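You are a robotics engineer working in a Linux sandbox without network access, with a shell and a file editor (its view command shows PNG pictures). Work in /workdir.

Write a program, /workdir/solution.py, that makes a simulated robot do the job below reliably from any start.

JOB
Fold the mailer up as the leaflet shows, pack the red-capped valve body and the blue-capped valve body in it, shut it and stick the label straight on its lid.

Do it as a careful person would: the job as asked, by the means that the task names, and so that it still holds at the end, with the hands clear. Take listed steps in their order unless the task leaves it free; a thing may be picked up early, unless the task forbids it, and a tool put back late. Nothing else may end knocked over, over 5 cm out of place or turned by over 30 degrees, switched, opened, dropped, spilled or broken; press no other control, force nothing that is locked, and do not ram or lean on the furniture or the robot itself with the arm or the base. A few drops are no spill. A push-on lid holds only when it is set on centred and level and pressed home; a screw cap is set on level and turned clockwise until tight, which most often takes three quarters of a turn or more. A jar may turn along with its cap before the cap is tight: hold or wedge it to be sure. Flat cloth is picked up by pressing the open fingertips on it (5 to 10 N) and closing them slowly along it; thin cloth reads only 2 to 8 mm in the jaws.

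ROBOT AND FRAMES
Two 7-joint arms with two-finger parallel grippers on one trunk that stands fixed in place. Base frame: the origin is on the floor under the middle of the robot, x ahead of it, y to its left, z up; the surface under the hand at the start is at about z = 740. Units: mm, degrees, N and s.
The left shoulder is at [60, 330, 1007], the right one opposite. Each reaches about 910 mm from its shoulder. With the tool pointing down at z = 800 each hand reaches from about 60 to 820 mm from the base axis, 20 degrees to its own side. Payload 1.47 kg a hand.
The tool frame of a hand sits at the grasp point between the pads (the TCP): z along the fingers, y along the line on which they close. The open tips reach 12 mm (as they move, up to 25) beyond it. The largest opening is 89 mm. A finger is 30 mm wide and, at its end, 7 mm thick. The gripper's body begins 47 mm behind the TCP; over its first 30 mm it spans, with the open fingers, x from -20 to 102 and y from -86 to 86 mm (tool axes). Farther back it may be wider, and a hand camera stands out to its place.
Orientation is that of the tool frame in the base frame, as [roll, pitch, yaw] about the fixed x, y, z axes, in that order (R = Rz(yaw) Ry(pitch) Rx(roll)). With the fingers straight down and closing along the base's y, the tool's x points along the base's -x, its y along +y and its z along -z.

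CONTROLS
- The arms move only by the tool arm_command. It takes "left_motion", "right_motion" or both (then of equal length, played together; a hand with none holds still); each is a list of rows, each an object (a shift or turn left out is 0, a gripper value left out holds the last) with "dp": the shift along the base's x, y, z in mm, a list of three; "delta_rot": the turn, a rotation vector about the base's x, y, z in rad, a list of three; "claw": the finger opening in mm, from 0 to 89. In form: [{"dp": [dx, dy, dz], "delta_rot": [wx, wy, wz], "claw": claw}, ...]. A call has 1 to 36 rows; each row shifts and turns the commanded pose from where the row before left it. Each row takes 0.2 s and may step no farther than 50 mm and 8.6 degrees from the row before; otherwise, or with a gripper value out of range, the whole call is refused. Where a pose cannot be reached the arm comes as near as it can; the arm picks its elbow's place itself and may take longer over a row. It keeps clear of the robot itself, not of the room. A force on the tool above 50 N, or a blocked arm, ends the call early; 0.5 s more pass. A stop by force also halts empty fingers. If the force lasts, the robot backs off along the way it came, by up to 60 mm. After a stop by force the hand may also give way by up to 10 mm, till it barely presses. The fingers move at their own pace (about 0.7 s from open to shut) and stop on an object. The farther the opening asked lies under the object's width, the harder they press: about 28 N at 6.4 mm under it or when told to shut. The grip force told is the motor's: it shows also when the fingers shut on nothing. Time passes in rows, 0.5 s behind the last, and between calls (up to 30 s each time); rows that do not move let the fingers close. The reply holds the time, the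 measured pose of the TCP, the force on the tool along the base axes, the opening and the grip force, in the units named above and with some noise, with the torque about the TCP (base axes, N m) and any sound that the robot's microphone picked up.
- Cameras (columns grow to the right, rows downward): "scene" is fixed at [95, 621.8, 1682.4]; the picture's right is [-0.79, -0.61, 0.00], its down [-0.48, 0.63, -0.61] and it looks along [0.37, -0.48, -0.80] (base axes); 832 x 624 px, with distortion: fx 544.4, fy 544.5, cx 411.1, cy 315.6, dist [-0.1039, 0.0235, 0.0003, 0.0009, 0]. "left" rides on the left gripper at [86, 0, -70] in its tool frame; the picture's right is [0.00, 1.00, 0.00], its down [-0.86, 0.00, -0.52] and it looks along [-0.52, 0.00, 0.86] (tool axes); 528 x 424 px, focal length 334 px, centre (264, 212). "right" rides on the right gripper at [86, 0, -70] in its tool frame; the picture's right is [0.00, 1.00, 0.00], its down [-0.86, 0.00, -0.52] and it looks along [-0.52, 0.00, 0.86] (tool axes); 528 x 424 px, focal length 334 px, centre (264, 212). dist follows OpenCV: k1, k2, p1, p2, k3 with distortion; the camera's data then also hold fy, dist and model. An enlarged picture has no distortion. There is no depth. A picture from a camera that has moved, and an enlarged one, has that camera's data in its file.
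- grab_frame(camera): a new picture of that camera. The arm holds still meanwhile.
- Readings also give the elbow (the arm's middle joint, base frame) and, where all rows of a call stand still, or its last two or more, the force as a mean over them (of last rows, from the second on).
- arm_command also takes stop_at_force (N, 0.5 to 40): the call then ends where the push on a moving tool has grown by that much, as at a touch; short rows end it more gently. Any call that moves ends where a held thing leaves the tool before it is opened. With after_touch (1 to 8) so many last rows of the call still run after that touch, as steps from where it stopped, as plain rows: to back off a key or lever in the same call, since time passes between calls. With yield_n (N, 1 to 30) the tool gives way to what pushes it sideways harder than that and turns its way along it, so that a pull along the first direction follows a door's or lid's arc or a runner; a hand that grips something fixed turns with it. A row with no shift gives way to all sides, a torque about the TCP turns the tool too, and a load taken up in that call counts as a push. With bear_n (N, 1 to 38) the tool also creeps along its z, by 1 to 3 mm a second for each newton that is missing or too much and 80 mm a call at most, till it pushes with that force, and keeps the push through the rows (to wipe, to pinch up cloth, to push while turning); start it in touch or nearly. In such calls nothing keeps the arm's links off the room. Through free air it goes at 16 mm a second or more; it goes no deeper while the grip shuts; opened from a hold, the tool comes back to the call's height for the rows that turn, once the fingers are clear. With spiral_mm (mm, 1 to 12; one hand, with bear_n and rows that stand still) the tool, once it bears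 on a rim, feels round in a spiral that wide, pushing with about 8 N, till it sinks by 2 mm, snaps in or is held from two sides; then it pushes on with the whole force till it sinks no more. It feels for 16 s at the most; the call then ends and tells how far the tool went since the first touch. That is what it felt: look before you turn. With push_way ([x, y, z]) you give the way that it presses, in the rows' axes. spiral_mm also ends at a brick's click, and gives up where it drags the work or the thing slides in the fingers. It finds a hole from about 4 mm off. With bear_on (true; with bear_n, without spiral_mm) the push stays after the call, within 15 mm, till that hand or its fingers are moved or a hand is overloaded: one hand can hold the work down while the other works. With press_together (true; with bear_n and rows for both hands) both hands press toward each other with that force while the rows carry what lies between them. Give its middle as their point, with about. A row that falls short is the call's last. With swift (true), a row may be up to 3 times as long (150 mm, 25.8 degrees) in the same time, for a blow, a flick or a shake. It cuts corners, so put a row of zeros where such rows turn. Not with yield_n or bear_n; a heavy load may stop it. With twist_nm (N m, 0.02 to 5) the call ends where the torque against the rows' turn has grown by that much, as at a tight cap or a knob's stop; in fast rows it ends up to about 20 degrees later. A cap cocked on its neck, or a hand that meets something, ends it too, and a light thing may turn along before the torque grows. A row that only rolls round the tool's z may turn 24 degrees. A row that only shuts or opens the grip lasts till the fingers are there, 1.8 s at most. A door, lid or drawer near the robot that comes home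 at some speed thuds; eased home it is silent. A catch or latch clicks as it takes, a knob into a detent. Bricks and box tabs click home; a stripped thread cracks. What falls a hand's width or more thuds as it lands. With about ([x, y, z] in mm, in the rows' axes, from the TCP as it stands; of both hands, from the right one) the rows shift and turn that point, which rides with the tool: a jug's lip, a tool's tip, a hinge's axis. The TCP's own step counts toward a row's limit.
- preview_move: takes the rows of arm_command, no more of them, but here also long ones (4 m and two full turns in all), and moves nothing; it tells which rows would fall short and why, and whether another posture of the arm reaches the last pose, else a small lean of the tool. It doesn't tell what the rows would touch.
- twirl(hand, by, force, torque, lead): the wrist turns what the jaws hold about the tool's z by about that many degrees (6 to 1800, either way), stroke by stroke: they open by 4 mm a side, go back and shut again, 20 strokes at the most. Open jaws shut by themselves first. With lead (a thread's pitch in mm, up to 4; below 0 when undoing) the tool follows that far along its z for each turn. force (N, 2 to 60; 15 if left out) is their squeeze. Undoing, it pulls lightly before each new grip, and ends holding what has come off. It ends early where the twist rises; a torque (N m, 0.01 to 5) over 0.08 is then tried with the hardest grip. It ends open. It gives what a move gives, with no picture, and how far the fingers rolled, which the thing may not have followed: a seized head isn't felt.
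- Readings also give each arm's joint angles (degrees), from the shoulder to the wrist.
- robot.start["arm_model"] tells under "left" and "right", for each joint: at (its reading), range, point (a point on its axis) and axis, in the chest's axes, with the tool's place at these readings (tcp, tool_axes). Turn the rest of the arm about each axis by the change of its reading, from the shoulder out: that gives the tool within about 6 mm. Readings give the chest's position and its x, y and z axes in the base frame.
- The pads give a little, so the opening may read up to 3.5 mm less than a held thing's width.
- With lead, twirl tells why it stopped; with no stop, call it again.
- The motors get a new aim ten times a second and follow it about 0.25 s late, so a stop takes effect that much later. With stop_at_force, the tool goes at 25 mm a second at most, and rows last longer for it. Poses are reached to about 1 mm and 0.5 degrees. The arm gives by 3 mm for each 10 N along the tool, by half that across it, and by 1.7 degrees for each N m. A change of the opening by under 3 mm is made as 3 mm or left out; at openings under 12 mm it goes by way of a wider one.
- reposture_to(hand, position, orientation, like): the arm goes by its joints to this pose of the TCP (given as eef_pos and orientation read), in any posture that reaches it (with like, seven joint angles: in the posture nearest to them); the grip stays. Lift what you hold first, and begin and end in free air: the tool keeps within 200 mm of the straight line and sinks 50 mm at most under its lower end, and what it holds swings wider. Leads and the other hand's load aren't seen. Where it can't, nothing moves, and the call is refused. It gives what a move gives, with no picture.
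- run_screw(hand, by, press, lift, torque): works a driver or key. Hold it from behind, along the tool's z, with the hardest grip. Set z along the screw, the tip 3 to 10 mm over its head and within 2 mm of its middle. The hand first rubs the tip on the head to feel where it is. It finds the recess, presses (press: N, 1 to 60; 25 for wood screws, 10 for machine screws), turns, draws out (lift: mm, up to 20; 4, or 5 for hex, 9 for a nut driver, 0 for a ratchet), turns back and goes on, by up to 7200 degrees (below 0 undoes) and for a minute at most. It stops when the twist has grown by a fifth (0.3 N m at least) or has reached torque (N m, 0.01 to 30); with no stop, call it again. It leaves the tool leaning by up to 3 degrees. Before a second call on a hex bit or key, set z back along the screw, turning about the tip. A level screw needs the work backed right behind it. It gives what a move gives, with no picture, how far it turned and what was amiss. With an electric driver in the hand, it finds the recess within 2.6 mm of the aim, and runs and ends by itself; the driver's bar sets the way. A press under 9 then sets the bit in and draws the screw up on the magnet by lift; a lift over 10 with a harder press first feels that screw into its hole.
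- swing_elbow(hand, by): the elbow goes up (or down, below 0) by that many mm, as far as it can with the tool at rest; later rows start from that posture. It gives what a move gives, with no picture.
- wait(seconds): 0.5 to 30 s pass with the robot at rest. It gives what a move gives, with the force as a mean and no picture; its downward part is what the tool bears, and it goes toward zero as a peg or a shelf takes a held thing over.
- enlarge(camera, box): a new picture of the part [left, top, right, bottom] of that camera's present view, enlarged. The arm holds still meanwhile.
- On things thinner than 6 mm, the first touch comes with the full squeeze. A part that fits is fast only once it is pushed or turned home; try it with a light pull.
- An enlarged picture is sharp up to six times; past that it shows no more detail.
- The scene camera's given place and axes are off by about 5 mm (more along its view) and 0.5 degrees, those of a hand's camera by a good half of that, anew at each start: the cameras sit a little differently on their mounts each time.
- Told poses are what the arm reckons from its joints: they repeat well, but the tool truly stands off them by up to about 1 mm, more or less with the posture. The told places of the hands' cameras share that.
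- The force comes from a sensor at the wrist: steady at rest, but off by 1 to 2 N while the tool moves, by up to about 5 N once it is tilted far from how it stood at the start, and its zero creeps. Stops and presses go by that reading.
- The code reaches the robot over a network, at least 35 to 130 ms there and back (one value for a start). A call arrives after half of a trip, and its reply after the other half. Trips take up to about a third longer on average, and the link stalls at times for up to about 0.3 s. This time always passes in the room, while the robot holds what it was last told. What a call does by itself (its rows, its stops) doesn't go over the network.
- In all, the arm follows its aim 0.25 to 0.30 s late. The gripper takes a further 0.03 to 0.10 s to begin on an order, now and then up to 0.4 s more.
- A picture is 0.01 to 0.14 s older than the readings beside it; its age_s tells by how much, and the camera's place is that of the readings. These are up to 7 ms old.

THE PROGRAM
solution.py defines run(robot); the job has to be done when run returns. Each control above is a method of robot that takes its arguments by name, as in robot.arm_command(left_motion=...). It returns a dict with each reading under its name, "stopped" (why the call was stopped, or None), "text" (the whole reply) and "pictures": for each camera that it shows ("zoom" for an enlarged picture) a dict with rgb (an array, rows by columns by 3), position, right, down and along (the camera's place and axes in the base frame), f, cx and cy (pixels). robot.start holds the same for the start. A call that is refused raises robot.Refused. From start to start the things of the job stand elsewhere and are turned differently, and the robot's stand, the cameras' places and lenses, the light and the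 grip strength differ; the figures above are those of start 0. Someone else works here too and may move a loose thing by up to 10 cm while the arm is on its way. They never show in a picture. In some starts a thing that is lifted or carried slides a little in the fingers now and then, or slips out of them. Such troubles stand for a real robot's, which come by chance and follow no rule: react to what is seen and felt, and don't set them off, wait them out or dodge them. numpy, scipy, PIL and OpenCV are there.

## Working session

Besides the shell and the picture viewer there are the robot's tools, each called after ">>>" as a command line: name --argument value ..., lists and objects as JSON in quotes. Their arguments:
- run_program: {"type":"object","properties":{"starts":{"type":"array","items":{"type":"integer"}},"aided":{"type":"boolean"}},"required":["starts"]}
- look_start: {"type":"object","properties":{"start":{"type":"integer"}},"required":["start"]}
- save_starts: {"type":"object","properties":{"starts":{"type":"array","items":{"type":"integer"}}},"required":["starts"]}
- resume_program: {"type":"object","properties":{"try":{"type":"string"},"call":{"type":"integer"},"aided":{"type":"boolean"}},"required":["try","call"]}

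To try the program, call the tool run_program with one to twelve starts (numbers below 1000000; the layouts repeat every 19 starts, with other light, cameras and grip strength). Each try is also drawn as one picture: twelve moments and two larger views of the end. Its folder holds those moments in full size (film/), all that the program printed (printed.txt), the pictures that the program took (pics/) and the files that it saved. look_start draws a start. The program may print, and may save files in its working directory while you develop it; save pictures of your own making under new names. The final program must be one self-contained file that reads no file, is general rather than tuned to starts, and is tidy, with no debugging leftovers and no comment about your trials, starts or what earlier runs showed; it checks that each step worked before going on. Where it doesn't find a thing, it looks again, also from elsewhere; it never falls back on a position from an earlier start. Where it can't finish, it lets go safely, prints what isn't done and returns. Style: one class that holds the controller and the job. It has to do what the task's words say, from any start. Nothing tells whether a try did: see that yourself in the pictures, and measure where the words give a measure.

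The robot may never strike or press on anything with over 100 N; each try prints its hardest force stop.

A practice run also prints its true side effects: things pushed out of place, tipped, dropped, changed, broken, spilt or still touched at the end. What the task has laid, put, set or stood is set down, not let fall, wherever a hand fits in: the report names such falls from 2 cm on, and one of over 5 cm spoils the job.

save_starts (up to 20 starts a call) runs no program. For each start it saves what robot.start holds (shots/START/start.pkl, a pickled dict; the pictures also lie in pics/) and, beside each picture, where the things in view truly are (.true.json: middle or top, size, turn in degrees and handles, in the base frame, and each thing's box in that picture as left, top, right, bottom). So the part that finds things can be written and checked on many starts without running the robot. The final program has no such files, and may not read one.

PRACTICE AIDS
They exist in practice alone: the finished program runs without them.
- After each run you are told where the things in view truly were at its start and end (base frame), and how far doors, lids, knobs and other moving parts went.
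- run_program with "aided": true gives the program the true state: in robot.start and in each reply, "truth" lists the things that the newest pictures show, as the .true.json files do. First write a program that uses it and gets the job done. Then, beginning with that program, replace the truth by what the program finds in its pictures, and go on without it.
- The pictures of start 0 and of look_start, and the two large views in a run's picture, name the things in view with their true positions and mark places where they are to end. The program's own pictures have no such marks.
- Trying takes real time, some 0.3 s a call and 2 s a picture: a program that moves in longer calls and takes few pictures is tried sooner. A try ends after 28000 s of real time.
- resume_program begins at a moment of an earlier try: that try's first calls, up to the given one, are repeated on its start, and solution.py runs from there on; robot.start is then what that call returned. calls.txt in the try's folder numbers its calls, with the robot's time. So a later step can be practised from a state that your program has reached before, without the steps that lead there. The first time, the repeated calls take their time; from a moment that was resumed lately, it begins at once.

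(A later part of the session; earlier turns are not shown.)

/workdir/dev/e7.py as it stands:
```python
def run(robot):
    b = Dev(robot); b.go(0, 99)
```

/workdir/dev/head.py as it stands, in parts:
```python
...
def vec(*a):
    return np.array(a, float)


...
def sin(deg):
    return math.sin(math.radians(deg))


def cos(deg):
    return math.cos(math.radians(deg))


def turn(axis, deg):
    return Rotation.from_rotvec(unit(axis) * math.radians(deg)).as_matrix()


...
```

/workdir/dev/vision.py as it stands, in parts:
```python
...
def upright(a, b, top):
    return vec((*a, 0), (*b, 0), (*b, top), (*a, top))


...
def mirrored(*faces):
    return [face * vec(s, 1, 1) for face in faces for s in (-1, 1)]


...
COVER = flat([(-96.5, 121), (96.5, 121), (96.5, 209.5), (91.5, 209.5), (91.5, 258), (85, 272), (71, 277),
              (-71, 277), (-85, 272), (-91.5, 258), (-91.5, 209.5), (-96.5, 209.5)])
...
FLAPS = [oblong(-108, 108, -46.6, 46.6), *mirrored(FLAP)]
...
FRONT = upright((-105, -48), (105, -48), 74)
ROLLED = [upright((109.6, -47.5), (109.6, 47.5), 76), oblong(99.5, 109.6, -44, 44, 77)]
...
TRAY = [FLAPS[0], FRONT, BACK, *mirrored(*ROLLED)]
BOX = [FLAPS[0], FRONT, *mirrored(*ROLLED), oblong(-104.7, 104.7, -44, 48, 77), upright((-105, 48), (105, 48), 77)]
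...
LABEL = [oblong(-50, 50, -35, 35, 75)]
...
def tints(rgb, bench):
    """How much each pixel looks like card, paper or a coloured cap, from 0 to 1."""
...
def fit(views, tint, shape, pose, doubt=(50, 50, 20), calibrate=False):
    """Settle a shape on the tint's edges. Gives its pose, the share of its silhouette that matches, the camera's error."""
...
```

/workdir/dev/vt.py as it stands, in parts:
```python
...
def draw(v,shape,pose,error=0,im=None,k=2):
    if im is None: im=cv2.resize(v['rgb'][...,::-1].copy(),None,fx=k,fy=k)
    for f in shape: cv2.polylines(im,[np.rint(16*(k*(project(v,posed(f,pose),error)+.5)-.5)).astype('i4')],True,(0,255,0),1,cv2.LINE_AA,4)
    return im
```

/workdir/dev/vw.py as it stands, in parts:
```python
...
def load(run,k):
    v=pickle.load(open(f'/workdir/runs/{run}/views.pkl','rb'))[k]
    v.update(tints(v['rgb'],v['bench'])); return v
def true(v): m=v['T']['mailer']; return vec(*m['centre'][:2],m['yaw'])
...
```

```bash
cd /workdir && cat dev/lid.py dev/label.py dev/devtail.py; cat dev/pp dev/ps dev/mk dev/g
```

```text
    # ---------------------------------------------------------------- the lid

    def corner_grip(self, hand, angle=90, width=0):
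        """The waypoint of a hand on the front wall that leans out of the lid's way."""
        s = SIDE[hand]
        return self.tool((48 * s, -46.6, 10.4 + self.depth[hand]), (-s * sin(42), 0, -cos(42)), s * X, width)

    def tuck(self):
        """Crease the tuck flap and push the back wall home with it."""
        def grip(lean, fold, width=0):
            crease = vec(-48, 46.6 + 162.9 * cos(lean), 1.4 + 162.9 * sin(lean) + min(fold / 8, 4))
            along = vec(0, cos(lean + fold), sin(lean + fold))
            return self.tool(crease + 23 * along, -along * cos(50) + sin(50) * X, -X, width)

        lean = self.lean(self.steady('left', 'tuck', self.corner_grip))
        arc = [grip(lean, a) for a in range(0, 101, 10)]
        over = grip(lean, 0, 84)
        self.travel('left', [self.shifted(over, -70 * over[1][:, 2]), over, *arc[2::2]])
        self.move({'left': [over] * 2 + [grip(lean, 0, 25)] * 3 + [arc[0]] * 3}, step=25)
        self.feel('left', 'pinch')
        self.move({'left': arc[1:]}, step=14, swing=5)
        self.feel('left'); self.truth('tuck')
        self.wait(4)
        self.move({'left': [grip(lean, 80), grip(lean + 8, 60), grip(85, 55), grip(97, 52)]}, step=14)
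        self.feel('left'); self.feel('right'); self.truth('latched')
        back = grip(90, 55, 30)
        self.move({'left': [grip(90, 55)] + [back] * 3 + [self.shifted(back, -70 * back[1][:, 2])]}, step=22)
        self.truth('sprung')

    def wing(self, hand):
        s = SIDE[hand]

        def at(u, v, width, yaw, z=121):
            along = vec(-s * cos(yaw) * cos(12), -sin(yaw) * cos(12), -sin(12))
            return self.tool((u * s, v, z), along, Z, width, -s)

        self.steady(hand, hand + ' wing', self.corner_grip)
        reach_in = [at(215, 155, 60, 25, 130), at(140, 150, 60, 25, 108)]
        push = [at(142, 45, 60, 25), at(140, 21, 60, 25), at(125, 6, 58, 25), at(108, -1, 56, 25), at(90, -1, 54, 18), at(56, 2, 50, 0)]
        self.travel(hand, [self.shifted(reach_in[0], 60 * Z), reach_in[1], push[2], push[-1]])
        for part in reach_in + push[:1], push[1:3], push[3:]:
            self.move({hand: part}, step=14)
            self.feel(hand); self.truth('wing')
        self.move({hand: [at(56, 48 - w, w, 0) for w in (40, 30, 22, 22)]})
        self.wait(4)
        self.feel(hand); self.truth('squeezed')
        self.move({hand: [at(56, -5, 60, 0)] + [at(56, -27, OPEN, 0)] * 2 + [at(190, -27, OPEN, 0), at(200, -27, OPEN, 0, 200)]}, step=20)
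        self.withdraw(hand)
        self.truth('wing done')

    def shut(self):
        hand, s = 'right', 1

        def contacts(angle, fold, back, front):
            lid, tuck = (vec(0, -sin(a), cos(a)) for a in (angle, angle + fold))
            corner = vec(0, 46.6, 76.2) + 88.1 * lid
            return corner - back * lid - 1.4 * np.cross(X, lid), corner + front * tuck - 1.4 * np.cross(X, tuck)

        def spans(angle, fold, back=30, front=42):
            a, b = contacts(angle, fold, back, front)
            return self.tool((a + b) / 2, np.cross(X, b - a), -s * X, np.linalg.norm(b - a))

        def rear(angle, back, width, lean=0):
            return self.tool(contacts(angle, 0, back, 0)[0], (0, sin(lean), -cos(lean)), -s * X, width, s)

        self.steady(hand, 'label', self.corner_grip)
        self.release()
        self.locate(hand)
        start = self.tool((0, 62, 200), -Z, -s * X, 50, s)
        self.travel(hand, [self.shifted(start, 40 * Z), start, spans(50, 117), rear(90, 24, 62)])
        self.truth('over', hand)
        self.move({hand: [start, self.tool((0, 57, 172), -Z, -s * X, 48, s)]}, step=9)
        self.feel(hand); self.truth()
        self.move({hand: [self.tool((0, 52, 156), -Z, -s * X, 42, s), spans(2, 115, 14, 30)]}, step=9, swing=5)
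        for part in (((8, 115, 14, 30), (14, 115, 14, 30), (20, 115, 14, 30)), ((26, 115, 15, 32), (32, 116, 17, 35), (38, 116, 20, 38)), ((42, 116, 20, 38), (46, 116, 20, 38), (50, 114, 20, 38), (54, 111, 20, 38), (57, 108, 20, 38))):
            self.feel(hand, 'lid'); self.truth()
            self.move({hand: [spans(*p) for p in part]}, step=9, swing=7)
        self.feel(hand, 'in'); self.truth()
        for part in ((59, 20, 54, 30), (64, 22, 62, 15), (70, 24, 62)), ((76, 24, 62), (82, 24, 62), (88, 24, 62)):
            self.move({hand: [rear(*p) for p in part]}, step=7, swing=6)
            self.feel(hand, 'lid'); self.truth()
        self.move({hand: [(None, None, None)] * 8}, bear_n=10)
        self.feel(hand, 'home'); self.truth()
        self.wait(4)
        self.move({hand: self.lifted(hand, 150)}, step=10)
        self.withdraw(hand)
        self.shape = BOX
        self.truth('shut')

    # ---------------------------------------------------------------- the label

    def label_grip(self, pose, z, slew, width=None, back=0):
        """The waypoint of the right hand on the corner of a label that lies at a pose and height."""
        along = vec(-sin(slew) * cos(12), cos(slew) * cos(12), -sin(12))
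        r = turn(Z, pose[2]) @ frame(along, np.cross(along, Z))
        return posed(vec((28, -28, z)), pose)[0] - (reach(0) + back) * r[:, 2], r, width

    def label_place(self, u):
        return vec(*self.place(u, 1, 0)[:2], self.at['mailer'][2])

    def label_seen(self, view, z):
        """The pose of the label over the lid at about this height."""
        shape, near = [LABEL[0] + (z - 75) * Z], self.label_place(18)
        pose = search([view], 'paper', shape, 6, near - 45, near + 45)
        pose, share, _ = (None, 0, 0) if pose is None else fit([view], 'paper', shape, pose)
        self.log('label', pose, round(share, 2), self.true('label'))
        if share < .3:
            raise Trouble('the label is not over the lid')
        return pose

    def label(self):
        """Peel the label off its feeder by a corner, lay it on the lid where the leaflet shows it and press it on."""
        def way(slew):
            return [self.label_grip(self.at['label'], 75, slew, 26, 50), self.label_grip(self.at['label'], 75, slew, 26),
                    self.label_grip(self.label_place(16), 137, slew), self.label_grip(self.label_place(16), 96, slew, 12, 48)]

        self.find('right', 'label')
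        self.locate('left')
        slew = max((60, 45, 75, 90), key=lambda slew: min(10, self.posture('right', way(slew))[0]))
        self.log('slew', slew)
        self.travel('right', way(slew))
        self.move({'right': [way(slew)[1]] * 2 + [self.label_grip(self.at['label'], 75, slew, 0)] * 3}, step=15)
        self.feel('right')
        self.move({'right': self.label_grip(self.at['label'], 90, slew)}, step=4)
        self.move({'right': self.label_grip(self.at['label'], 137, slew)}, step=12)
        goal = self.label_place(16)
        self.move({'right': [self.label_grip(goal, z, slew) for z in (137, 112)]}, step=25)
        for attempt in range(4):
            view = self.view('left')
            self.matches(view)
            miss = self.label_place(16) - self.label_seen(view, 108)
            if np.abs(miss * (1, 1, 3)).max() < 3:
                break
            goal = goal + miss
            self.move({'right': self.label_grip(goal, 112, slew)}, step=10)
        self.move({'right': self.label_grip(goal, 92, slew)}, step=3)
        self.feel('right'); self.log(self.true('label'))
        pin = self.tool((-4, 6, 96), -Z, -X)
        self.travel('left', [self.shifted(pin, 80 * Z), pin])
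        self.move({'left': pin})
        self.move({'left': [STILL] * 12}, bear_n=8, push_way=[0, 0, -1], bear_on=True)
        self.feel('left')
        self.move({'right': [self.label_grip(goal, 96, slew, 12, back) for back in (0, 0, 0, 48)]}, step=4)
        self.move({'right': self.lifted('right', 200)})
        self.withdraw('right')
        for u in 22, 52, -16:
            top = self.tool((u, 2, 86), -Z, -X)
            self.move({'left': [self.lifted('left', 125), self.shifted(top, 15 * Z), top]}, step=20)
            self.move({'left': [STILL] * 7}, bear_n=8)
            self.feel('left')
        pose = self.label_seen(self.locate('left'), 77)
        self.log('label off', self.local(vec(*pose[:2], TABLE)), pose[2] - self.at['mailer'][2])
        self.withdraw('left')

    # ---------------------------------------------------------------- the job

    def steps(self):
        return [('finding the things', self.survey), ('raising the front wall', self.front_wall), ('raising the back wall', self.back_wall),
                ('folding the right ears', self.ears, 'right'), ('folding the left ears', self.ears, 'left'),
                ('rolling the left side over', self.side, 'left'), ('rolling the right side over', self.side, 'right'),
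                *(('packing the ' + name, self.pack, name) for name in VALVES), ('creasing the tuck flap', self.tuck),
                ('folding the left wing', self.wing, 'left'), ('folding the right wing', self.wing, 'right'),
                ('shutting the lid', self.shut), ('sticking the label on', self.label)]


import time
np.set_printoptions(precision=1, suppress=True, linewidth=170)


def MODEL(robot):
    return robot.start.get('arm_model') or ARM


class Dev(Packer):
    T = {}
    quiet = False

    def log(self, *a):
        if a[0] == 'ease': return
        print(' '.join(' '.join(map(str, ('%.0f' % self.now['t'], *a))).split()).replace('[ ', '['), file=open('log.txt', 'a'))

    def note(self):
        t = [l for l in self.now['text'].split('\n') if l and not l.startswith(('left_', 'right_', 'chest', 't:', 'left joints', 'right joints'))]
        t = [l[:130] for l in t if 'as was asked' not in l and not l.startswith(('Done', 'Motion done', 'stops so far'))]
        if t: self.log('|'.join(t))

    def truth(self, tag='', cam='scene', box=None):
        if not self.T: return
        r = self.robot.enlarge(camera=cam, box=box) if box else self.robot.grab_frame(camera=cam)
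        seen = {t['name']: t for t in r.get('truth') or []}
        self.T.update(seen)
        m = seen.get('mailer')
        self.log(tag, m and '%d,%d,%d/%d/%d' % (*m['centre'], m['yaw'], m['tilt']), ' '.join('%s=%.0f' % (''.join(w[0] for w in n.split()[1:]), t['now']) for n, t in sorted(seen.items()) if 'now' in t and abs(t['now']) > .6 and not (abs(t['now'] - 89.5) < 1 and ('ear' in n or 'outer' in n)) and not (self.quiet and ('inner' in n or 'top' in n))))

    def shot(self, tag='', size=170, at=(0, 0, 60)):
        c = self.robot.start['pictures'].get('scene') or SCENE
        d = self.place(*at) - np.array(c['position']); z = d @ c['along']
        x, y = c['cx'] + c['f'] * (d @ c['right']) / z, c['cy'] + c['f'] * (d @ c['down']) / z
        self.truth(tag, box=[int(x - size * .67), int(y - size * .5), int(x + size * .67), int(y + size * .5)])

    views = []

    def keep(self, hand, view):
        self.views.append({'shape': self.shape} | {k: np.copy(view[k]) for k in ('rgb', 'error', 'position', 'f', 'centre', 'axes')} | {'hand': hand, 'bench': self.bench[hand], 'at': dict(self.at), 'T': dict(self.T), 't': self.now['t']})

    def true(self, name):
        t = self.T.get(name.replace(' valve', '-capped valve body'))
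        if not t: return ''
        p = vec(*t['centre'][:2], t['yaw'])
        if 'valve' in name: p[:2] += 11.5 * turn(Z, p[2])[:2, 1]
        return 'true %s' % p

    def __init__(self, robot):
        self.T = {t['name']: t for t in robot.start.get('truth') or []}
        grab = robot.grab_frame
        def grab_frame(camera):
            r = grab(camera=camera); self.T.update({t['name']: t for t in r.get('truth') or []}); return r
        class Proxy:
            def __getattr__(_, k): return grab_frame if k == 'grab_frame' else getattr(robot, k)
        super().__init__(Proxy())

    def dump(self):
        import pickle
        pickle.dump(self.views, open('views.pkl', 'wb'))

    def true_frame(self):
        m = self.T['mailer']
        self.lay(vec(*m['centre'][:2], m['yaw']))
        walls = [self.T[n] for n in ('mailer front wall', 'mailer back wall') if n in self.T]

    def feel(self, hand, tag=''):
        p, r = self.pose(hand)
        self.log(tag, hand[0], self.local(p + r[:, 2] * reach(self.now[hand + '_width'])), 'F', self.axes.T @ self.force(hand), 'w', self.now[hand + '_width'])

    retry = 'posture|valve|moved|lost'

    def go(self, first=0, last=99, state=None):
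        import pickle, traceback
        if state:
            self.__dict__.update(pickle.loads(state)); self.shape = globals()[self.shape]; self.lay(self.at['mailer'])
        try:
            for k, (what, step, *args) in list(enumerate(self.steps()))[first:last]:
                self.wait(.5 + k / 100)
                self.log('####', k, what)
                st = {n: getattr(self, n) for n in ('at', 'mount', 'bench', 'depth', 'held', 'loose', 'edge', 'aim') if hasattr(self, n)}
                st['shape'] = [n for n in ('BLANK', 'REAR', 'STANDING', 'HALF', 'TRAY', 'BOX') if globals()[n] is self.shape][0]
                open('state%d.pkl' % k, 'wb').write(pickle.dumps(st))
                for attempt in range(3):
                    try:
                        step(*args); break
                    except Trouble as e:
                        if attempt == 2 or not re.search(self.retry, str(e)): raise
                        self.log('RETRY', what, e); self.truth(); self.release()
        except Exception as e:
            self.log('TROUBLE', what, repr(e), traceback.format_exc()[-300:] if not isinstance(e, Trouble) else ''); print('TROUBLE', what, e)
            self.shot()
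        finally:
            self.dump()
#!/bin/bash
# log.txt of the newest run (or run $4); $1 = grep pattern, $2 = width, $3 = start
cd /workdir/runs; n=${4:-$(ls | tail -1 | cut -d_ -f1)}; for d in $(ls -d ${n}_start${3:-*} | sort -V); do echo "== $d"; grep -E "${1:-.}" $d/log.txt | cut -c1-${2:-130} | head -${N:-70}; done
#!/bin/bash
# steps $2..$3 of start $1 in the newest run (or run $4)
cd /workdir/runs; n=${4:-$(ls | tail -1 | cut -d_ -f1)}; awk -v a=$2 -v b=${3:-$2} '$2=="####"{k=$3} k>=a&&k<=b' ${n}_start$1/log.txt | cut -c1-${W:-125} | head -${N:-110}
#!/bin/bash
cd /workdir/dev; cat "$@" > ../solution.py; python3 -m py_compile ../solution.py
#!/bin/bash
PYTHONPATH=/workdir/dev:$PYTHONPATH python3 "$@"
```

```bash
cd /workdir && ls runs | tail -5; dev/ps 3 9 11 066; cat dev/off.py dev/rec.py dev/vw.py dev/vt.py dev/ed.py dev/mont.py
```

```text
065_start1
065_start12
066_start0
066_start1
066_start3
422 #### 9 creasing the tuck flap
428 match [431.5 157.5 -83.4] 0.62 was [430.9 159.9 -82.9] true [431. 159. -83.]
428 place tuck [400. 136.7 -86. ] room 21.0
438 pinch r [48.2 -47.1 55.1] F [-0.3 -0.2 3.3] w 2.7
443 match [400.2 139.2 -85.6] 0.46 was [400. 136.7 -86. ] true [400. 138. -86.]
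443 grip off [2.2 -0.9 0. ]
443 lean 58 59.6 -0.2
454 pinch l [-48.3 144.9 159. ] F [0.7 -0.7 0.1] w 2.7
458 l [-48. 111.5 151.9] F [0.7 -1.5 -1.1] w 3.3
458 tuck 402,138,741/-86/0 bw=58 fw=89 lwt=81 l=4 riw=99 rwt=80 tf=96
466 l [-49. 6.7 178.4] F [-2. 2.7 -3.4] w 2.7
466 r [50.9 -48.1 55.2] F [2. -3.2 3.7] w 3.3
466 latched 400,137,743/-86/2 bw=91 fw=91 lwt=81 l=9 riw=99 rwt=80 tf=47
470 sprung 401,138,741/-87/0 bw=90 fw=90 lwt=81 riw=99 rwt=81 tf=52
471 #### 10 folding the left wing
473 place left wing [380. 100. -72.] room 27.0
479 match [380.5 100.3 -72.4] 0.31 was [380. 100. -72.] true [380. 100. -73.]
479 grip off [2.7 -1. 0. ]
488 l [-128.7 71.9 120.6] F [0. 1.1 -0.6] w 59.7
488 wing 380,99,741/-72/0 bw=90 fw=90 llw=10 lwt=81 l=2 riw=99 rwt=81
490 l [-111.9 31.6 120. ] F [-0.5 2. -0.4] w 59.7
490 wing 379,100,741/-72/0 bw=91 fw=90 liw=98 llw=56 lwt=81 riw=98 rwt=81
492 l [-54.7 26.9 119.7] F [-0.5 0.2 -0.1] w 49.5
492 wing 380,99,741/-72/0 fw=90 liw=98 llw=138 lwt=81 riw=98 rwt=81 tf=52
498 l [-54.5 37.2 120.3] F [0.3 0. -0.8] w 20.7
498 squeezed 379,99,741/-72/0 fw=90 liw=98 llw=158 lwt=82 l=-1 riw=98 rwt=82 tf=52
503 wing done 379,99,741/-72/0 bw=90 fw=90 liw=98 lwt=82 l=-1 riw=98 rwt=82 tf=52
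505 #### 11 folding the right wing
507 match [380. 100.1 -71.9] 0.33 was [380.5 100.3 -72.4] true [379. 99. -72.]
507 place right wing [400. 160. -92.] room 41.0
507 travel left -2 [9. -62.2 -6.2 158.1 35.1 69.1 104.9]
516 left hand out of reach, approached as far as the arm can: row 1 (row 1: the arm would meet the robot's body; short by 18.
516 TROUBLE folding the right wing RuntimeError('an arm does not reach')
516 379,99,741/-72/0 bw=90 fw=90 liw=98 llw=95 lwt=82 riw=98 rwt=82
"""offline stand-in: the class without a robot"""
import pickle,sys,json,glob
src=''.join(open('/workdir/dev/'+f).read() for f in('head.py','vision.py','arms.py','see.py','fold.py','lid.py','label.py','const.py'))
def MODEL(r): return ARM
exec(src)
np.set_printoptions(precision=0,suppress=True,linewidth=190)
S=pickle.load(open('/workdir/shots/0/start.pkl','rb'))
class Rb: start=S
class Off(Packer):
    def log(s,*a): s.last=a
b=Off(Rb)
def layout(n):
    T={}
    for f in glob.glob(f'/workdir/shots/{n}/pics/*.true.json'):
        for t in json.load(open(f))['things']: T[t['name']]=t
    return T
def P(t): return vec(*t['centre'][:2],t['yaw'])
"""records the waypoints of each phase in the mailer's frame"""
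import pickle,sys
src=''.join(open('/workdir/dev/'+f).read() for f in('head.py','arms.py','fold.py','lid.py','label.py','const.py'))
def MODEL(r): return ARM
exec(src)
np.set_printoptions(precision=0,suppress=True,linewidth=190)
S=pickle.load(open('/workdir/shots/0/start.pkl','rb'))
class Rb: start=S
class Rec(Packer):
    def __init__(s):
        s.model=ARM; s.origin=vec(0,0,TABLE); s.axes=np.eye(3); s.now=dict(S,left_width=3,right_width=3); s.W=[]; s.TR=[]; s.w={'left':0,'right':0}
        s.aim={h:(vec(0,0,2000),np.eye(3)) for h in HANDS}; s.depth=dict.fromkeys(HANDS,44.)
    def log(s,*a):pass
    feel=truth=shot=wait=log
    def withdraw(s,*h):pass
    def pose(s,h): return s.aim[h]
    def force(s,h): return vec(0,-9,0)
    def move(s,paths,*a,**k):
        s.heard='click'
        for h,p in paths.items():
            for w in (p if isinstance(p,list) else [p]):
                s.aim[h]=tuple(a if b is None else b for a,b in zip(s.aim[h],w))
                if w[2] is not None: s.w[h]=w[2]
                s.W.append((h,*s.aim[h],s.w[h]))
        return True
    def travel(s,h,poses,height=320):
        poses=list(poses); s.TR.append((h,poses)); s.move({h:poses[0]})
def lab(b,psi=60,tilt=12):
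    along=vec(-sin(psi)*cos(tilt),cos(psi)*cos(tilt),-sin(tilt)); r=frame(along,np.cross(along,Z))
    g=lambda back,z=0:(b.place(14+28,1-28,94+z)-(reach(0)+back)*r[:,2],r,12)
    b.travel('right',[g(0,45),g(0),g(48)]); b.move({'right':[g(0),g(48)]})
    b.travel('left',[b.tool((-4,6,176),-Z,-X),b.tool((-4,6,96),-Z,-X)])
PH={'front':lambda b:b.front_wall(),'back':lambda b:b.back_wall(),
 'earR':lambda b:(b.take_wall('left',b.wall_grip),b.ears('right')),
 'sideL':lambda b:(b.take_wall('right',b.wall_grip),b.ears('left'),b.side('left')),
 'sideR':lambda b:(b.take_wall('left',b.wall_grip),b.side('right')),
 'tuck':lambda b:(b.take_wall('right',b.corner_grip),b.tuck()),
 'wingL':lambda b:(b.take_wall('right',b.corner_grip),b.wing('left')),
 'wingR':lambda b:(b.take_wall('left',b.corner_grip),b.wing('right')),
 'shut':lambda b:b.shut('right'),'label':lab}
def record(n):
    b=Rec(); PH[n](b); return b
def reachmap(n,xs,ys,yaws):
    b=record(n); out=np.zeros((len(yaws),len(xs),len(ys),2))
    for i,a in enumerate(yaws):
      for j,x in enumerate(xs):
        for k,y in enumerate(ys):
            R=turn(Z,a); sc=[]; path={}; gap=999
            for h,poses in b.TR:
                s_,p=b.posture(h,[(R@w[0]+vec(x,y,0),R@w[1]) for w in poses]); sc.append(s_); path[h]=p
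                if len(path)==2:
                    o=path[OTHER[h]]; gap=min(gap,min(b.gap({h:q,OTHER[h]:o[1]}) for q in p[1:]))
            out[i,j,k]=min(sc),gap
    return out
if __name__=='__main__':
    for n in sys.argv[1:]:
        np.save(f'/tmp/reach_{n}.npy',reachmap(n,range(360,601,40),range(-160,161,80),range(-120,-59,15)))
from vt import *
def load(run,k):
    v=pickle.load(open(f'/workdir/runs/{run}/views.pkl','rb'))[k]
    v.update(tints(v['rgb'],v['bench'])); return v
def true(v): m=v['T']['mailer']; return vec(*m['centre'][:2],m['yaw'])
if __name__=='__main__':
    ims=[]
    for run,k in(('064_start0',-2),('064_start16',-3)):
        v=load(run,k); ims.append(draw(v,FLAPS+[FRONT]+hinged(BACK_PANELS[:2],46.6,60),true(v),k=1.6))
    cv2.imwrite('/tmp/m.png',np.hstack(ims))
import pickle,time,sys
exec(open('/workdir/dev/head.py').read()+open('/workdir/dev/vision.py').read())
np.set_printoptions(precision=1,suppress=True,linewidth=170)
def prep(p,bench=None):
    rgb=p['rgb']
    if bench is None:
        l=np.log(rgb.reshape(-1,3)[::7]+8.); l=l[(l.mean(1)>np.percentile(l.mean(1),25))]; a=l[:,0]-l[:,2]
        bench=np.median(l[a<np.percentile(a,50)],0).astype('f4')
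    return dict(tints(rgb,bench),bench=bench,rgb=rgb,position=vec(*p['position']),axes=np.column_stack([p['right'],p['down'],p['along']]),f=p['f'],centre=vec(p['cx'],p['cy']))
def draw(v,shape,pose,error=0,im=None,k=2):
    if im is None: im=cv2.resize(v['rgb'][...,::-1].copy(),None,fx=k,fy=k)
    for f in shape: cv2.polylines(im,[np.rint(16*(k*(project(v,posed(f,pose),error)+.5)-.5)).astype('i4')],True,(0,255,0),1,cv2.LINE_AA,4)
    return im
def sub(f,a,b,n=1):
    f='/workdir/dev/'+f; s=open(f).read(); assert s.count(a)>=1,(f,a); open(f,'w').write(s.replace(a,b) if n==0 else s.replace(a,b,n))
def between(f,a,b,new):
    f='/workdir/dev/'+f; s=open(f).read(); i=s.index(a); j=s.index(b,i) if b else len(s); open(f,'w').write(s[:i]+new+s[j:])
import sys
from PIL import Image
def mont(fs,out,cols=3,w=None,gain=1):
    ims=[Image.open(f).convert('RGB') for f in fs]
    w=w or ims[0].width; h=int(w*ims[0].height/ims[0].width)
    rows=(len(ims)+cols-1)//cols
    W=Image.new('RGB',(w*cols,h*rows))
    for j,im in enumerate(ims): W.paste(im.resize((w,h),Image.LANCZOS).point(lambda v:min(255,int(255*(v/255)**(1/gain)))),((j%cols)*w,(j//cols)*h))
    W.save(out)
if __name__=='__main__':
    mont(sys.argv[4:],'/tmp/m.png',int(sys.argv[1]),int(sys.argv[2]),float(sys.argv[3]))
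```

```bash
cd /workdir && dev/ps 1 9 13 066 | cut -c1-120
```

```text
440 #### 9 creasing the tuck flap
447 match [491.8 -8.4 -86.5] 0.61 was [491.7 -5.1 -86.3] true [491. -7. -86.]
447 place tuck [491.8 -8.4 -86.5] room 51.0
458 pinch r [48.3 -46.5 54.9] F [1.3 0.3 0.3] w 2.9
462 match [492.2 -5. -86. ] 0.47 was [491.8 -8.4 -86.5] true [491. -7. -86.]
462 grip off [2.9 -1.2 0. ]
462 lean 62 63.3 -0.2
473 pinch l [-48.9 133.9 166.3] F [-1.2 1.6 1.9] w 2.9
478 l [-48.8 101.2 155.9] F [-1.7 -0.5 -2. ] w 3.2
478 tuck 494,-7,742/-86/0 bw=61 fw=89 lwt=81 l=4 riw=99 rwt=80 tf=96
485 l [-50.4 8.2 179.4] F [-3.6 3.2 -2.8] w 2.9
485 r [51. -48.1 54.8] F [1.7 -2. 0.5] w 3.2
485 latched 492,-7,743/-86/2 bw=91 fw=91 lwt=81 l=7 riw=99 rwt=81 tf=49
488 sprung 492,-7,741/-87/0 bw=91 fw=90 lwt=81 l=1 riw=99 rwt=81 tf=51
489 #### 10 folding the left wing
492 place left wing [526.2 -4.7 -68. ] room 58.0
498 match [528.6 -4.9 -67.8] 0.3 was [526.2 -4.7 -68. ] true [526. -7. -68.]
503 match [527.7 -5.3 -68.5] 0.32 was [526.2 -4.7 -68. ] true [526. -7. -68.]
503 grip off [2.2 -1.8 0. ]
513 l [-128.2 71.8 120.2] F [-0.6 2.7 0.7] w 59.6
513 wing 526,-7,741/-68/0 bw=91 fw=90 llw=8 lwt=81 l=1 riw=99 rwt=81
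514 l [-112.1 32.2 120.3] F [-1.5 3.5 0.7] w 59.6
514 wing 525,-7,741/-68/0 fw=91 liw=98 llw=54 lwt=81 riw=98 rwt=81
516 l [-55.1 26.7 120.5] F [-1.4 1.4 0.7] w 50.0
516 wing 526,-7,741/-68/0 fw=91 liw=98 llw=138 lwt=81 riw=98 rwt=81
522 l [-54.9 37.2 120.2] F [-0.9 1.2 0.3] w 22.3
522 squeezed 526,-7,741/-68/0 fw=90 liw=98 llw=156 lwt=81 l=-1 riw=98 rwt=81
528 wing done 526,-7,741/-68/0 bw=89 fw=90 liw=98 l=-1 riw=98 rwt=81 tf=51
530 #### 11 folding the right wing
532 match [527.8 -5.1 -68.5] 0.32 was [527.7 -5.3 -68.5] true [526. -7. -68.]
532 place right wing [490. 88.2 -101. ] room 21.0
544 pinch l [-48. -47.3 54.7] F [-0.1 -0.9 0.3] w 2.9
557 match [490.9 85.9 -100.9] 0.32 was [490. 88.2 -101. ] true [490. 86. -101.]
557 grip off [-2.2 -1.1 0. ]
569 r [128.6 72.4 120. ] F [1.1 -1. 0.3] w 59.6
569 wing 490,86,741/-101/0 bw=90 fw=90 liw=98 llw=108 lwt=82 l=1 riw=98 rlw=9 rwt=81 tf=51
571 r [111.6 31.5 120.3] F [1.5 -1.3 0.8] w 56.9
571 wing 489,86,741/-102/0 bw=91 fw=90 liw=98 llw=109 lwt=82 l=4 riw=98 rlw=56 rwt=82 tf=51
573 r [55.2 26.8 120. ] F [0.9 -2.3 0.4] w 49.7
573 wing 490,86,741/-101/0 bw=91 fw=90 liw=98 llw=108 lwt=82 riw=98 rlw=138 rwt=82 tf=51
579 r [55. 37.2 120.1] F [0.5 -2. -0.2] w 22.3
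579 squeezed 489,85,741/-101/0 bw=90 fw=90 liw=97 llw=107 lwt=82 l=-1 riw=98 rlw=157 rwt=82 tf=51
585 wing done 489,85,741/-101/0 bw=90 fw=90 liw=97 llw=107 lwt=82 l=-1 riw=98 rlw=91 rwt=82 tf=51
586 #### 12 shutting the lid
588 place label [494.3 84. -88. ] room 62.0
593 match [493.4 83.9 -88.1] 0.34 was [494.3 84. -88. ] true [492. 84. -88.]
593 grip off [-2.2 -0.4 0. ]
600 match [493. 83.4 -88.3] 0.44 was [493.4 83.9 -88.1] true [493. 84. -88.]
604 over 493,84,741/-88/0 bw=89 fw=90 liw=97 llw=91 lwt=82 l=-1 riw=97 rlw=91 rwt=82 tf=51
607 r [-0.8 33. 172.1] F [0.1 -0.4 3. ] w 47.2
607 493,84,741/-88/0 bw=90 fw=90 liw=97 llw=91 lwt=82 l=2 riw=97 rlw=91 tf=81
608 lid r [-1.4 29.9 155.5] F [0.6 -0.7 5.6] w 29.2
608 493,84,741/-88/0 bw=89 fw=90 liw=97 llw=91 lwt=82 l=3 riw=97 rlw=91 tf=108
610 lid r [-1.3 9.2 145.8] F [-1.3 0.4 4.7] w 28.4
610 493,84,741/-88/0 bw=91 fw=90 liw=97 llw=91 lwt=83 l=17 riw=97 rlw=91 tf=114
612 lid r [-1.7 -10.8 123.9] F [-0. -1.5 4.6] w 36.4
612 493,84,741/-88/0 bw=91 fw=90 liw=97 llw=91 lwt=83 l=35 riw=97 rlw=91 tf=116
614 in r [-1.5 -24. 103.7] F [0.1 -1.3 4.9] w 39.2
614 493,84,741/-88/0 bw=91 fw=89 liw=97 llw=91 lwt=83 l=53 riw=97 rlw=91 tf=111
617 lid r [-1.3 -44. 101. ] F [1.1 0.5 4.2] w 62.5
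617 493,84,741/-88/0 bw=91 fw=89 liw=97 llw=91 lwt=83 l=66 riw=97 rlw=91 tf=107
618 lid r [-1.4 -48.3 80. ] F [0.2 -0. 2.9] w 62.5
618 493,84,741/-88/0 bw=91 fw=89 liw=97 llw=91 lwt=83 l=86 riw=97 rlw=91 tf=93
621 home r [-1.5 -44.3 72.4] F [0.8 2.9 8.8] w 63.5
621 493,84,741/-88/0 bw=91 fw=89 liw=97 llw=91 lwt=83 l=92 riw=97 rlw=91 tf=88
631 shut 493,84,741/-88/0 bw=91 fw=89 liw=97 llw=91 lwt=83 l=92 riw=97 rlw=91 tf=88
632 #### 13 sticking the label on
635 spot label [636. -391.5 -65.5] 1.0 true [636. -392. -66.]
641 match [491.8 86.1 -88.4] 0.93 was [493. 83.4 -88.3] true [493. 84. -88.]
641 slew 45
641 travel right 2 [-47.2 30.6 6.3 86. 66.6 101.6 -30.6]
649 r [517.2 116. 78.9] F [-0.9 -4.7 6.5] w 0.4
656 match [491.7 86.1 -88.5] 0.89 was [491.8 86.1 -88.4] true [493. 84. -88.]
656 label [492.4 72.3 -89.4] 0.65 true [491. 68. -86.]
659 r [44.8 -26.4 91.9] F [0.2 -2.2 0.7] w 0.4
659 true [491. 68. -86.]
670 l [-3.7 6.1 80. ] F [-3.1 -3.6 8.4] w 0.0
683 l [21.8 1.4 76.8] F [-1.6 -2.2 7. ] w 0.0
686 l [52.1 1.5 76.7] F [-2.5 -2.9 8.7] w 0.0
690 l [-16.7 1.6 76.7] F [-2.5 -3.7 8. ] w 0.0
699 match [492.3 86.3 -88.4] 0.97 was [491.7 86.1 -88.5] true [493. 84. -88.]
699 label [494. 69. -88.] 1.0 true [493. 67. -88.]
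699 label off [17.3 1.3 0. ] 0.42302209722903683
```

```bash
cd /workdir && dev/ps 1 3 5 066 | cut -c1-120 | head -60; cat > /tmp/t.py <<'E'
from vw import *
V=pickle.load(open('/workdir/runs/066_start1/views.pkl','rb'))
print([(i,int(v['t']),v['hand'][0]) for i,v in enumerate(V)])
E
dev/g /tmp/t.py
```

```text
179 #### 3 folding the right ears
181 place sides [489.1 -8.6 -87. ] room 41.0
185 match [489.5 -8.8 -86.6] 0.46 was [489.1 -8.6 -87. ] true [489. -9. -87.]
185 grip off [-1.2 -1.1 0. ]
193 r [131. -0.6 16.5] F [2. -1.1 0. ] w 40.0
193 ears 493,-6,741/-86/0 bw=61 fw=89 rfe=52
197 r [131.3 1.2 16.7] F [1.5 0.4 1.2] w 40.0
197 ears 489,-8,741/-87/0 bw=83 fw=89 rbe=60 rfe=20
200 r [135. 1.3 18.9] F [1.4 -0.9 0.6] w 44.5
200 ears 490,-8,741/-87/0 bw=76 fw=90 rbe=57 rfe=54
203 r [80.7 1.1 22.1] F [0.5 0.3 0.5] w 35.6
203 ears 490,-7,741/-87/0 bw=64 fw=89 rbe=134 rfe=147
210 ears done 490,-8,741/-87/0 bw=62 fw=89 rbe=78 rfe=86
211 #### 4 folding the left ears
215 match [490.2 -7.8 -86.8] 0.46 was [489.5 -8.8 -86.6] true [490. -8. -87.]
215 place sides [490.2 -7.8 -86.8] room 42.0
223 pinch r [60.3 -46.7 45.1] F [-0.3 -0.8 0.1] w 3.2
233 match [491.3 -7.4 -86.6] 0.45 was [490.2 -7.8 -86.8] true [491. -8. -87.]
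233 grip off [0.2 -1.3 0. ]
241 l [-131.3 -0.4 16.5] F [-2.1 0.1 0.7] w 39.6
241 ears 493,-10,742/-87/0 bw=64 fw=89 lfe=56 rbe=78 rfe=85
246 l [-130.3 1.1 16.7] F [-1.5 1.7 0.7] w 40.0
246 ears 489,-8,742/-86/0 bw=82 fw=90 lbe=61 lfe=21 rbe=78 rfe=85
249 l [-134.4 0.8 18.4] F [-1.4 0.3 -0.2] w 42.5
249 ears 492,-9,742/-87/0 bw=74 fw=90 lbe=59 lfe=53 rbe=78 rfe=85
251 l [-80. 1.1 21.8] F [-1. 1. 0.6] w 36.4
251 ears 491,-8,742/-87/0 bw=64 fw=89 lbe=136 lfe=149 rbe=78 rfe=85
258 ears done 491,-8,742/-87/0 bw=61 fw=90 lbe=78 lfe=86 rbe=78 rfe=85
260 #### 5 rolling the left side over
262 place sides [491.3 -7.4 -86.6] room 42.0
264 match [491.5 -7.4 -86.6] 0.47 was [491.3 -7.4 -86.6] true [491. -8. -87.]
264 grip off [0.2 -1.5 0. ]
273 r [103.1 -47.8 67. ] F [-1.6 -2.2 3. ] w 3.2
280 l [-67.1 -10.2 64.5] F [3.5 -0. 11.3] w 0.0
280 r [59.9 -47.3 45.5] F [-0.8 0.6 2.8] w 2.9
285 sprung 491,-8,741/-87/0 bw=63 fw=90 lfe=86 liw=17 lwt=56 rbe=77 rfe=85 row=18
296 l [-105.7 -0.1 78.7] F [-0.3 0.4 0. ] w 79.6
296 over 491,-8,742/-87/0 bw=64 fw=90 lbe=78 lfe=87 liw=21 low=69 lwt=77 rbe=77 rfe=85 row=18
298 l [-83.2 3.7 43.6] F [0.4 -0.5 0.4] w 55.6
298 over 491,-8,742/-87/0 bw=63 fw=90 liw=30 lwt=98 rbe=77 rfe=85 row=18
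301 False l [-106.4 3.1 32.3] F [2. -1.7 1.8] w 9.5
301 squeeze 491,-6,741/-87/0 bw=63 fw=89 liw=110 lwt=71 rbe=77 rfe=85 row=18
303 heard: click
303 rolled 491,-8,742/-87/0 bw=63 fw=90 liw=99 lwt=80 rbe=77 rfe=85 row=18
304 seated 491,-8,742/-87/0 bw=63 fw=90 liw=99 lwt=80 rbe=77 rfe=85 row=18
[(0, 8, 'l'), (1, 15, 'r'), (2, 20, 'l'), (3, 27, 'l'), (4, 32, 'l'), (5, 34, 'r'), (6, 41, 'r'), (7, 45, 'r'), (8, 53, 'l'), (9, 55, 'l'), (10, 64, 'l'), (11, 82, 'l'), (12, 82, 'r'), (13, 123, 'l'), (14, 128, 'l'), (15, 143, 'r'), (16, 177, 'r'), (17, 184, 'r'), (18, 215, 'r'), (19, 233, 'l'), (20, 264, 'l'), (21, 313, 'l'), (22, 331, 'r'), (23, 385, 'l'), (24, 390, 'l'), (25, 392, 'l'), (26, 408, 'l'), (27, 416, 'l'), (28, 422, 'l'), (29, 423, 'l'), (30, 438, 'l'), (31, 446, 'r'), (32, 462, 'l'), (33, 497, 'l'), (34, 503, 'l'), (35, 532, 'l'), (36, 557, 'r'), (37, 592, 'r'), (38, 600, 'r'), (39, 635, 'r'), (40, 641, 'l'), (41, 656, 'l'), (42, 698, 'l')]
```

```bash
cd /workdir && cat > /tmp/t.py <<'E'
from vw import *
ims=[]
for k in (17,18,19,20,33,35,36,38,40):
    v=load('066_start1',k); im=draw(v,v['shape'],true(v),k=1); im=cv2.convertScaleAbs(im,alpha=1.3); cv2.putText(im,str(k),(5,20),0,.7,(0,255,255),2); ims.append(im)
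cv2.imwrite('/tmp/m.png',np.vstack([np.hstack(ims[i:i+3]) for i in (0,3,6)]))
E
dev/g /tmp/t.py
```

```text
(no output)
```

View /tmp/m.png

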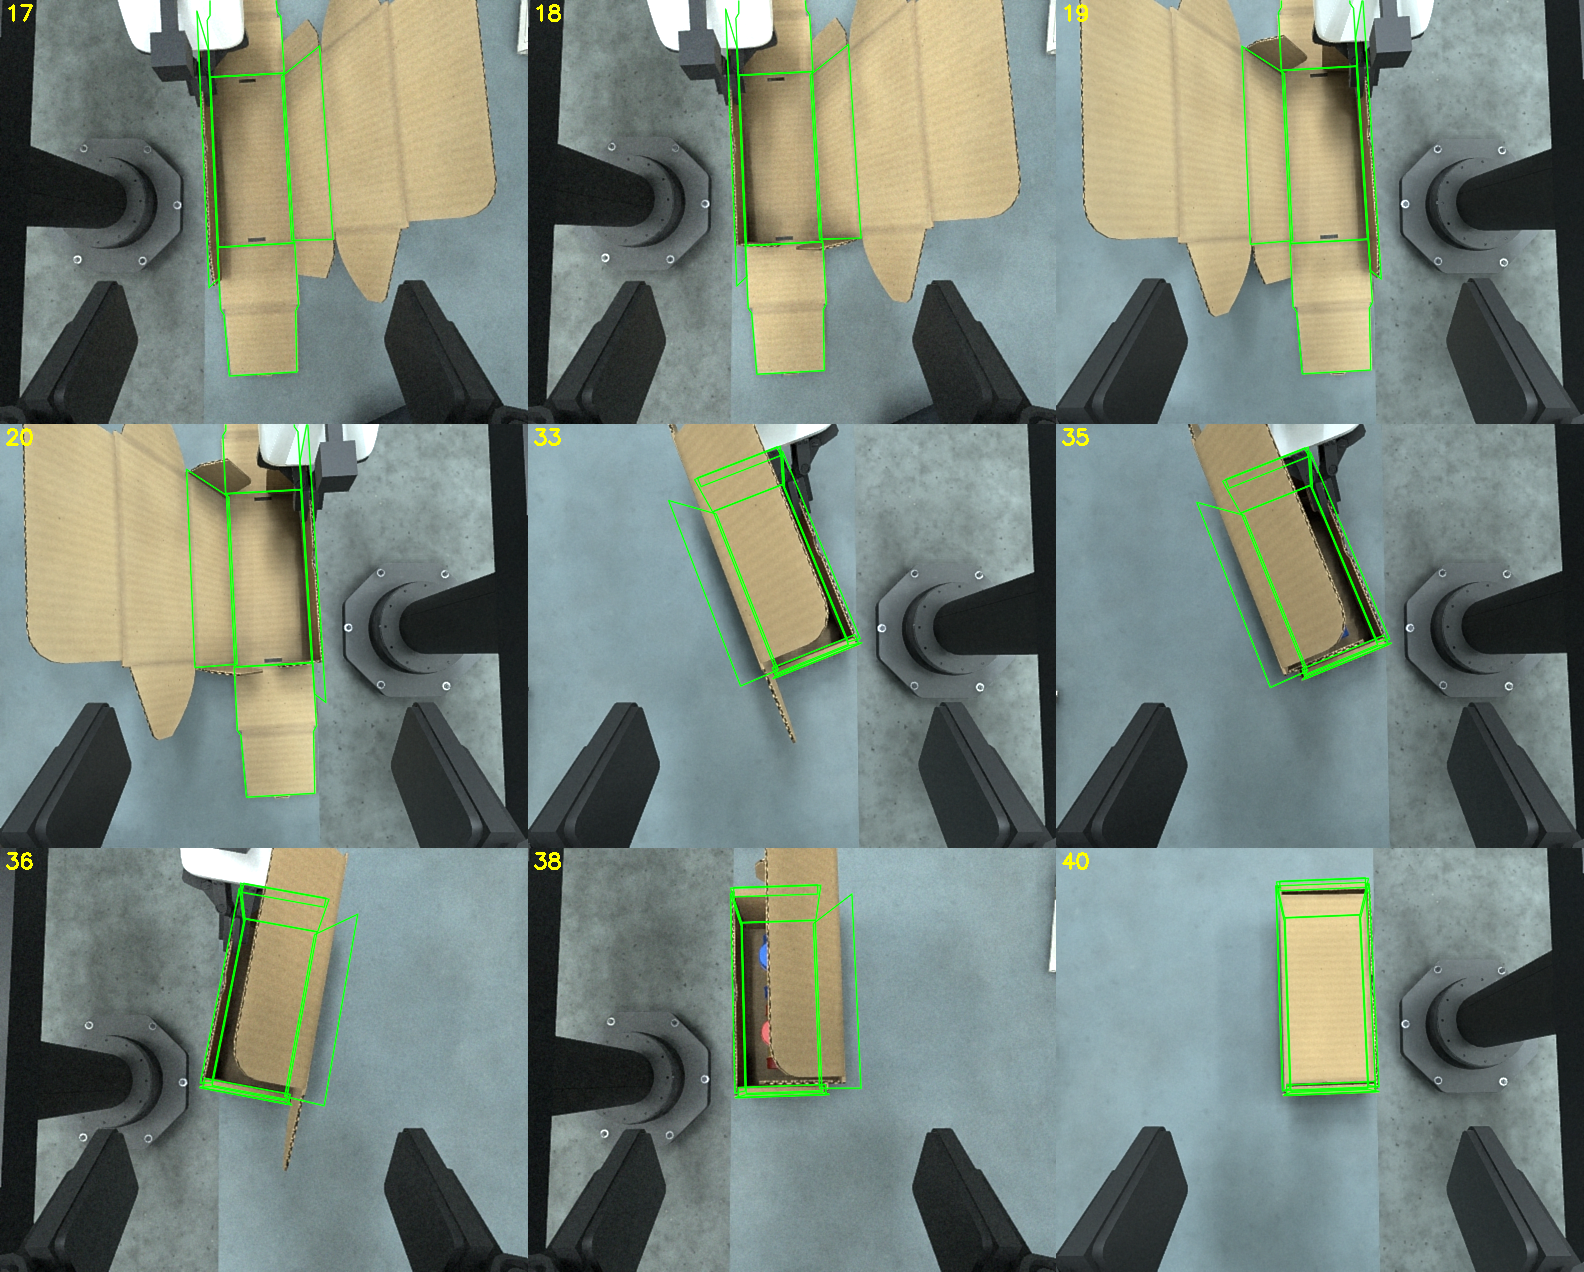

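```bash
cd /workdir && cat > /tmp/t.py <<'E'
from vw import *
LID=upright((-96.5,47.5),(96.5,47.5),164)
def tuckf(a): return (COVER[2:-1]-vec(0,209.5,2.5))@turn(X,90+a).T+vec(0,46.6,164)
C={'tray':TRAY,'noback':[FLAPS[0],FRONT,*mirrored(*ROLLED)],'lid':[FLAPS[0],FRONT,*mirrored(*ROLLED),upright((-105,48),(105,48),76),LID,tuckf(51)]}
rng=np.random.default_rng(0)
for run in('066_start0','066_start1','066_start3'):
    V=pickle.load(open(f'/workdir/runs/{run}/views.pkl','rb'))
    for k,v in enumerate(V):
        if len(v['shape'])==len(TRAY) and v['T'].get('mailer back wall',{}).get('now',0)>85:
            v.update(tints(v['rgb'],v['bench'])); t=true(v); s=''
            for n,sh in C.items():
                p,share,_=fit([v],'card',sh,t+(3,-3,1)); s+=' | %s %s %.2f'%(n,p-t,share)
            print(run[-2:],k,s)
    for k,v in enumerate(V):
        if len(v['shape'])==len(BOX) and v['hand']=='left' and v['T']['label']['centre'][2]>825 and abs(v['T']['label']['centre'][1]-v['at']['mailer'][1])<60:
            v.update(tints(v['rgb'],v['bench'])); L=v['T']['label']; t=vec(*L['centre'][:2],L['yaw']); print(L)
            for slew in (45,60):
              for tilt in 0,12,16:
                sh=LABEL[0].copy(); sh[:,2]=112-np.tan(np.radians(tilt))*((sh[:,:2]-(28,-28))@vec(-sin(slew),cos(slew)))
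                p,share,_=fit([v],'paper',[sh],t+(2,2,1)); print(slew,tilt,p-t,round(share,2))
E
dev/g /tmp/t.py; grep slew runs/066_start[01]/log.txt
```

```text
t0 33  | tray [0.7 1.3 1. ] 0.31 | noback [1.5 1.6 1.6] 0.34 | lid [-3.2  1.8 -0.3] 0.68
t0 34  | tray [ 0.2  1.2 -0.3] 0.32 | noback [ 0.3  1.2 -0.3] 0.36 | lid [ 2.3  1.2 -0.2] 0.81
t0 35  | tray [ 0.6 -1.3  0.6] 0.34 | noback [ 0.6 -1.3  0.6] 0.38 | lid [ 0.7 -1.2  0.7] 0.73
t0 36  | tray [ 0.6 -1.4  0.3] 0.32 | noback [ 0.7 -1.4  0.3] 0.37 | lid [ 1.4 -1.1  0.2] 0.82
t0 37  | tray [ 0.3 -1.7  0.3] 0.46 | noback [ 0.3 -1.7  0.3] 0.51 | lid [ 2.8 -0.6  0.3] 0.83
{'name': 'label', 'centre': [459.0, 21.0, 837.0], 'size': [100.0, 70.0, 0.0], 'yaw': -88.0, 'tilt': 22, 'foot_top_z': [818.0, 857.0]}
45 0 [ 1.3  5.  -4.1] 0.62
45 12 [ 0.7  2.6 -2.8] 0.76
45 16 [ 0.6  1.8 -2.3] 0.79
60 0 [ 1.3  5.  -4.1] 0.62
60 12 [ 0.4  3.1 -1.9] 0.84
60 16 [ 0.2  2.8 -1.1] 0.74
{'name': 'label', 'centre': [457.0, 18.0, 837.0], 'size': [100.0, 70.0, 0.0], 'yaw': -86.0, 'tilt': 22, 'foot_top_z': [817.0, 857.0]}
45 0 [ 1.4  5.2 -3.3] 0.62
45 12 [ 0.8  2.8 -2.2] 0.78
45 16 [ 0.6  2.1 -1.6] 0.82
60 0 [ 1.4  5.2 -3.3] 0.62
60 12 [ 0.4  3.4 -1.1] 0.82
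60 16 [ 0.4  2.5 -0.6] 0.71
t1 33  | tray [2.6 2.1 0.2] 0.30 | noback [3.2 2.3 0.7] 0.33 | lid [-1.6  1.5 -0.8] 0.66
t1 34  | tray [ 1.6  1.7 -0.6] 0.31 | noback [ 1.7  1.7 -0.5] 0.34 | lid [-1.3  1.  -0.7] 0.66
t1 35  | tray [ 1.9  1.9 -0.5] 0.32 | noback [ 1.9  1.9 -0.5] 0.36 | lid [ 3.5  2.1 -0.3] 0.77
t1 36  | tray [ 0.9 -0.1  0.1] 0.32 | noback [ 0.9 -0.1  0.1] 0.35 | lid [1.1 0.  0.1] 0.69
t1 37  | tray [ 1.4 -0.1 -0.1] 0.34 | noback [ 1.4 -0.1 -0.1] 0.38 | lid [ 3.2  0.3 -0.5] 0.81
t1 38  | tray [-0.  -0.6 -0.3] 0.44 | noback [-0.  -0.6 -0.3] 0.49 | lid [ 3.8 -0.1 -0.4] 0.70
{'name': 'label', 'centre': [491.0, 68.0, 837.0], 'size': [100.0, 70.0, 0.0], 'yaw': -86.0, 'tilt': 22, 'foot_top_z': [817.0, 857.0]}
45 0 [-1.4  4.7 -0.5] 0.56
45 12 [ 1.2  3.1 -2.3] 0.81
45 16 [ 1.1  2.6 -1.7] 0.79
60 0 [-1.4  4.7 -0.5] 0.56
60 12 [ 0.8  3.7 -1.3] 0.79
60 16 [ 0.8  1.1 -1.8] 0.61
t3 33  | tray [0.6 0.3 0.6] 0.31 | noback [0.6 0.3 0.6] 0.35 | lid [0.2 0.4 0.5] 0.73
t3 34  | tray [1.  1.1 0.1] 0.33 | noback [1.1 1.1 0.1] 0.36 | lid [2.1 1.1 0.1] 0.78
runs/066_start0/log.txt:603 slew 60
runs/066_start1/log.txt:641 slew 45
```

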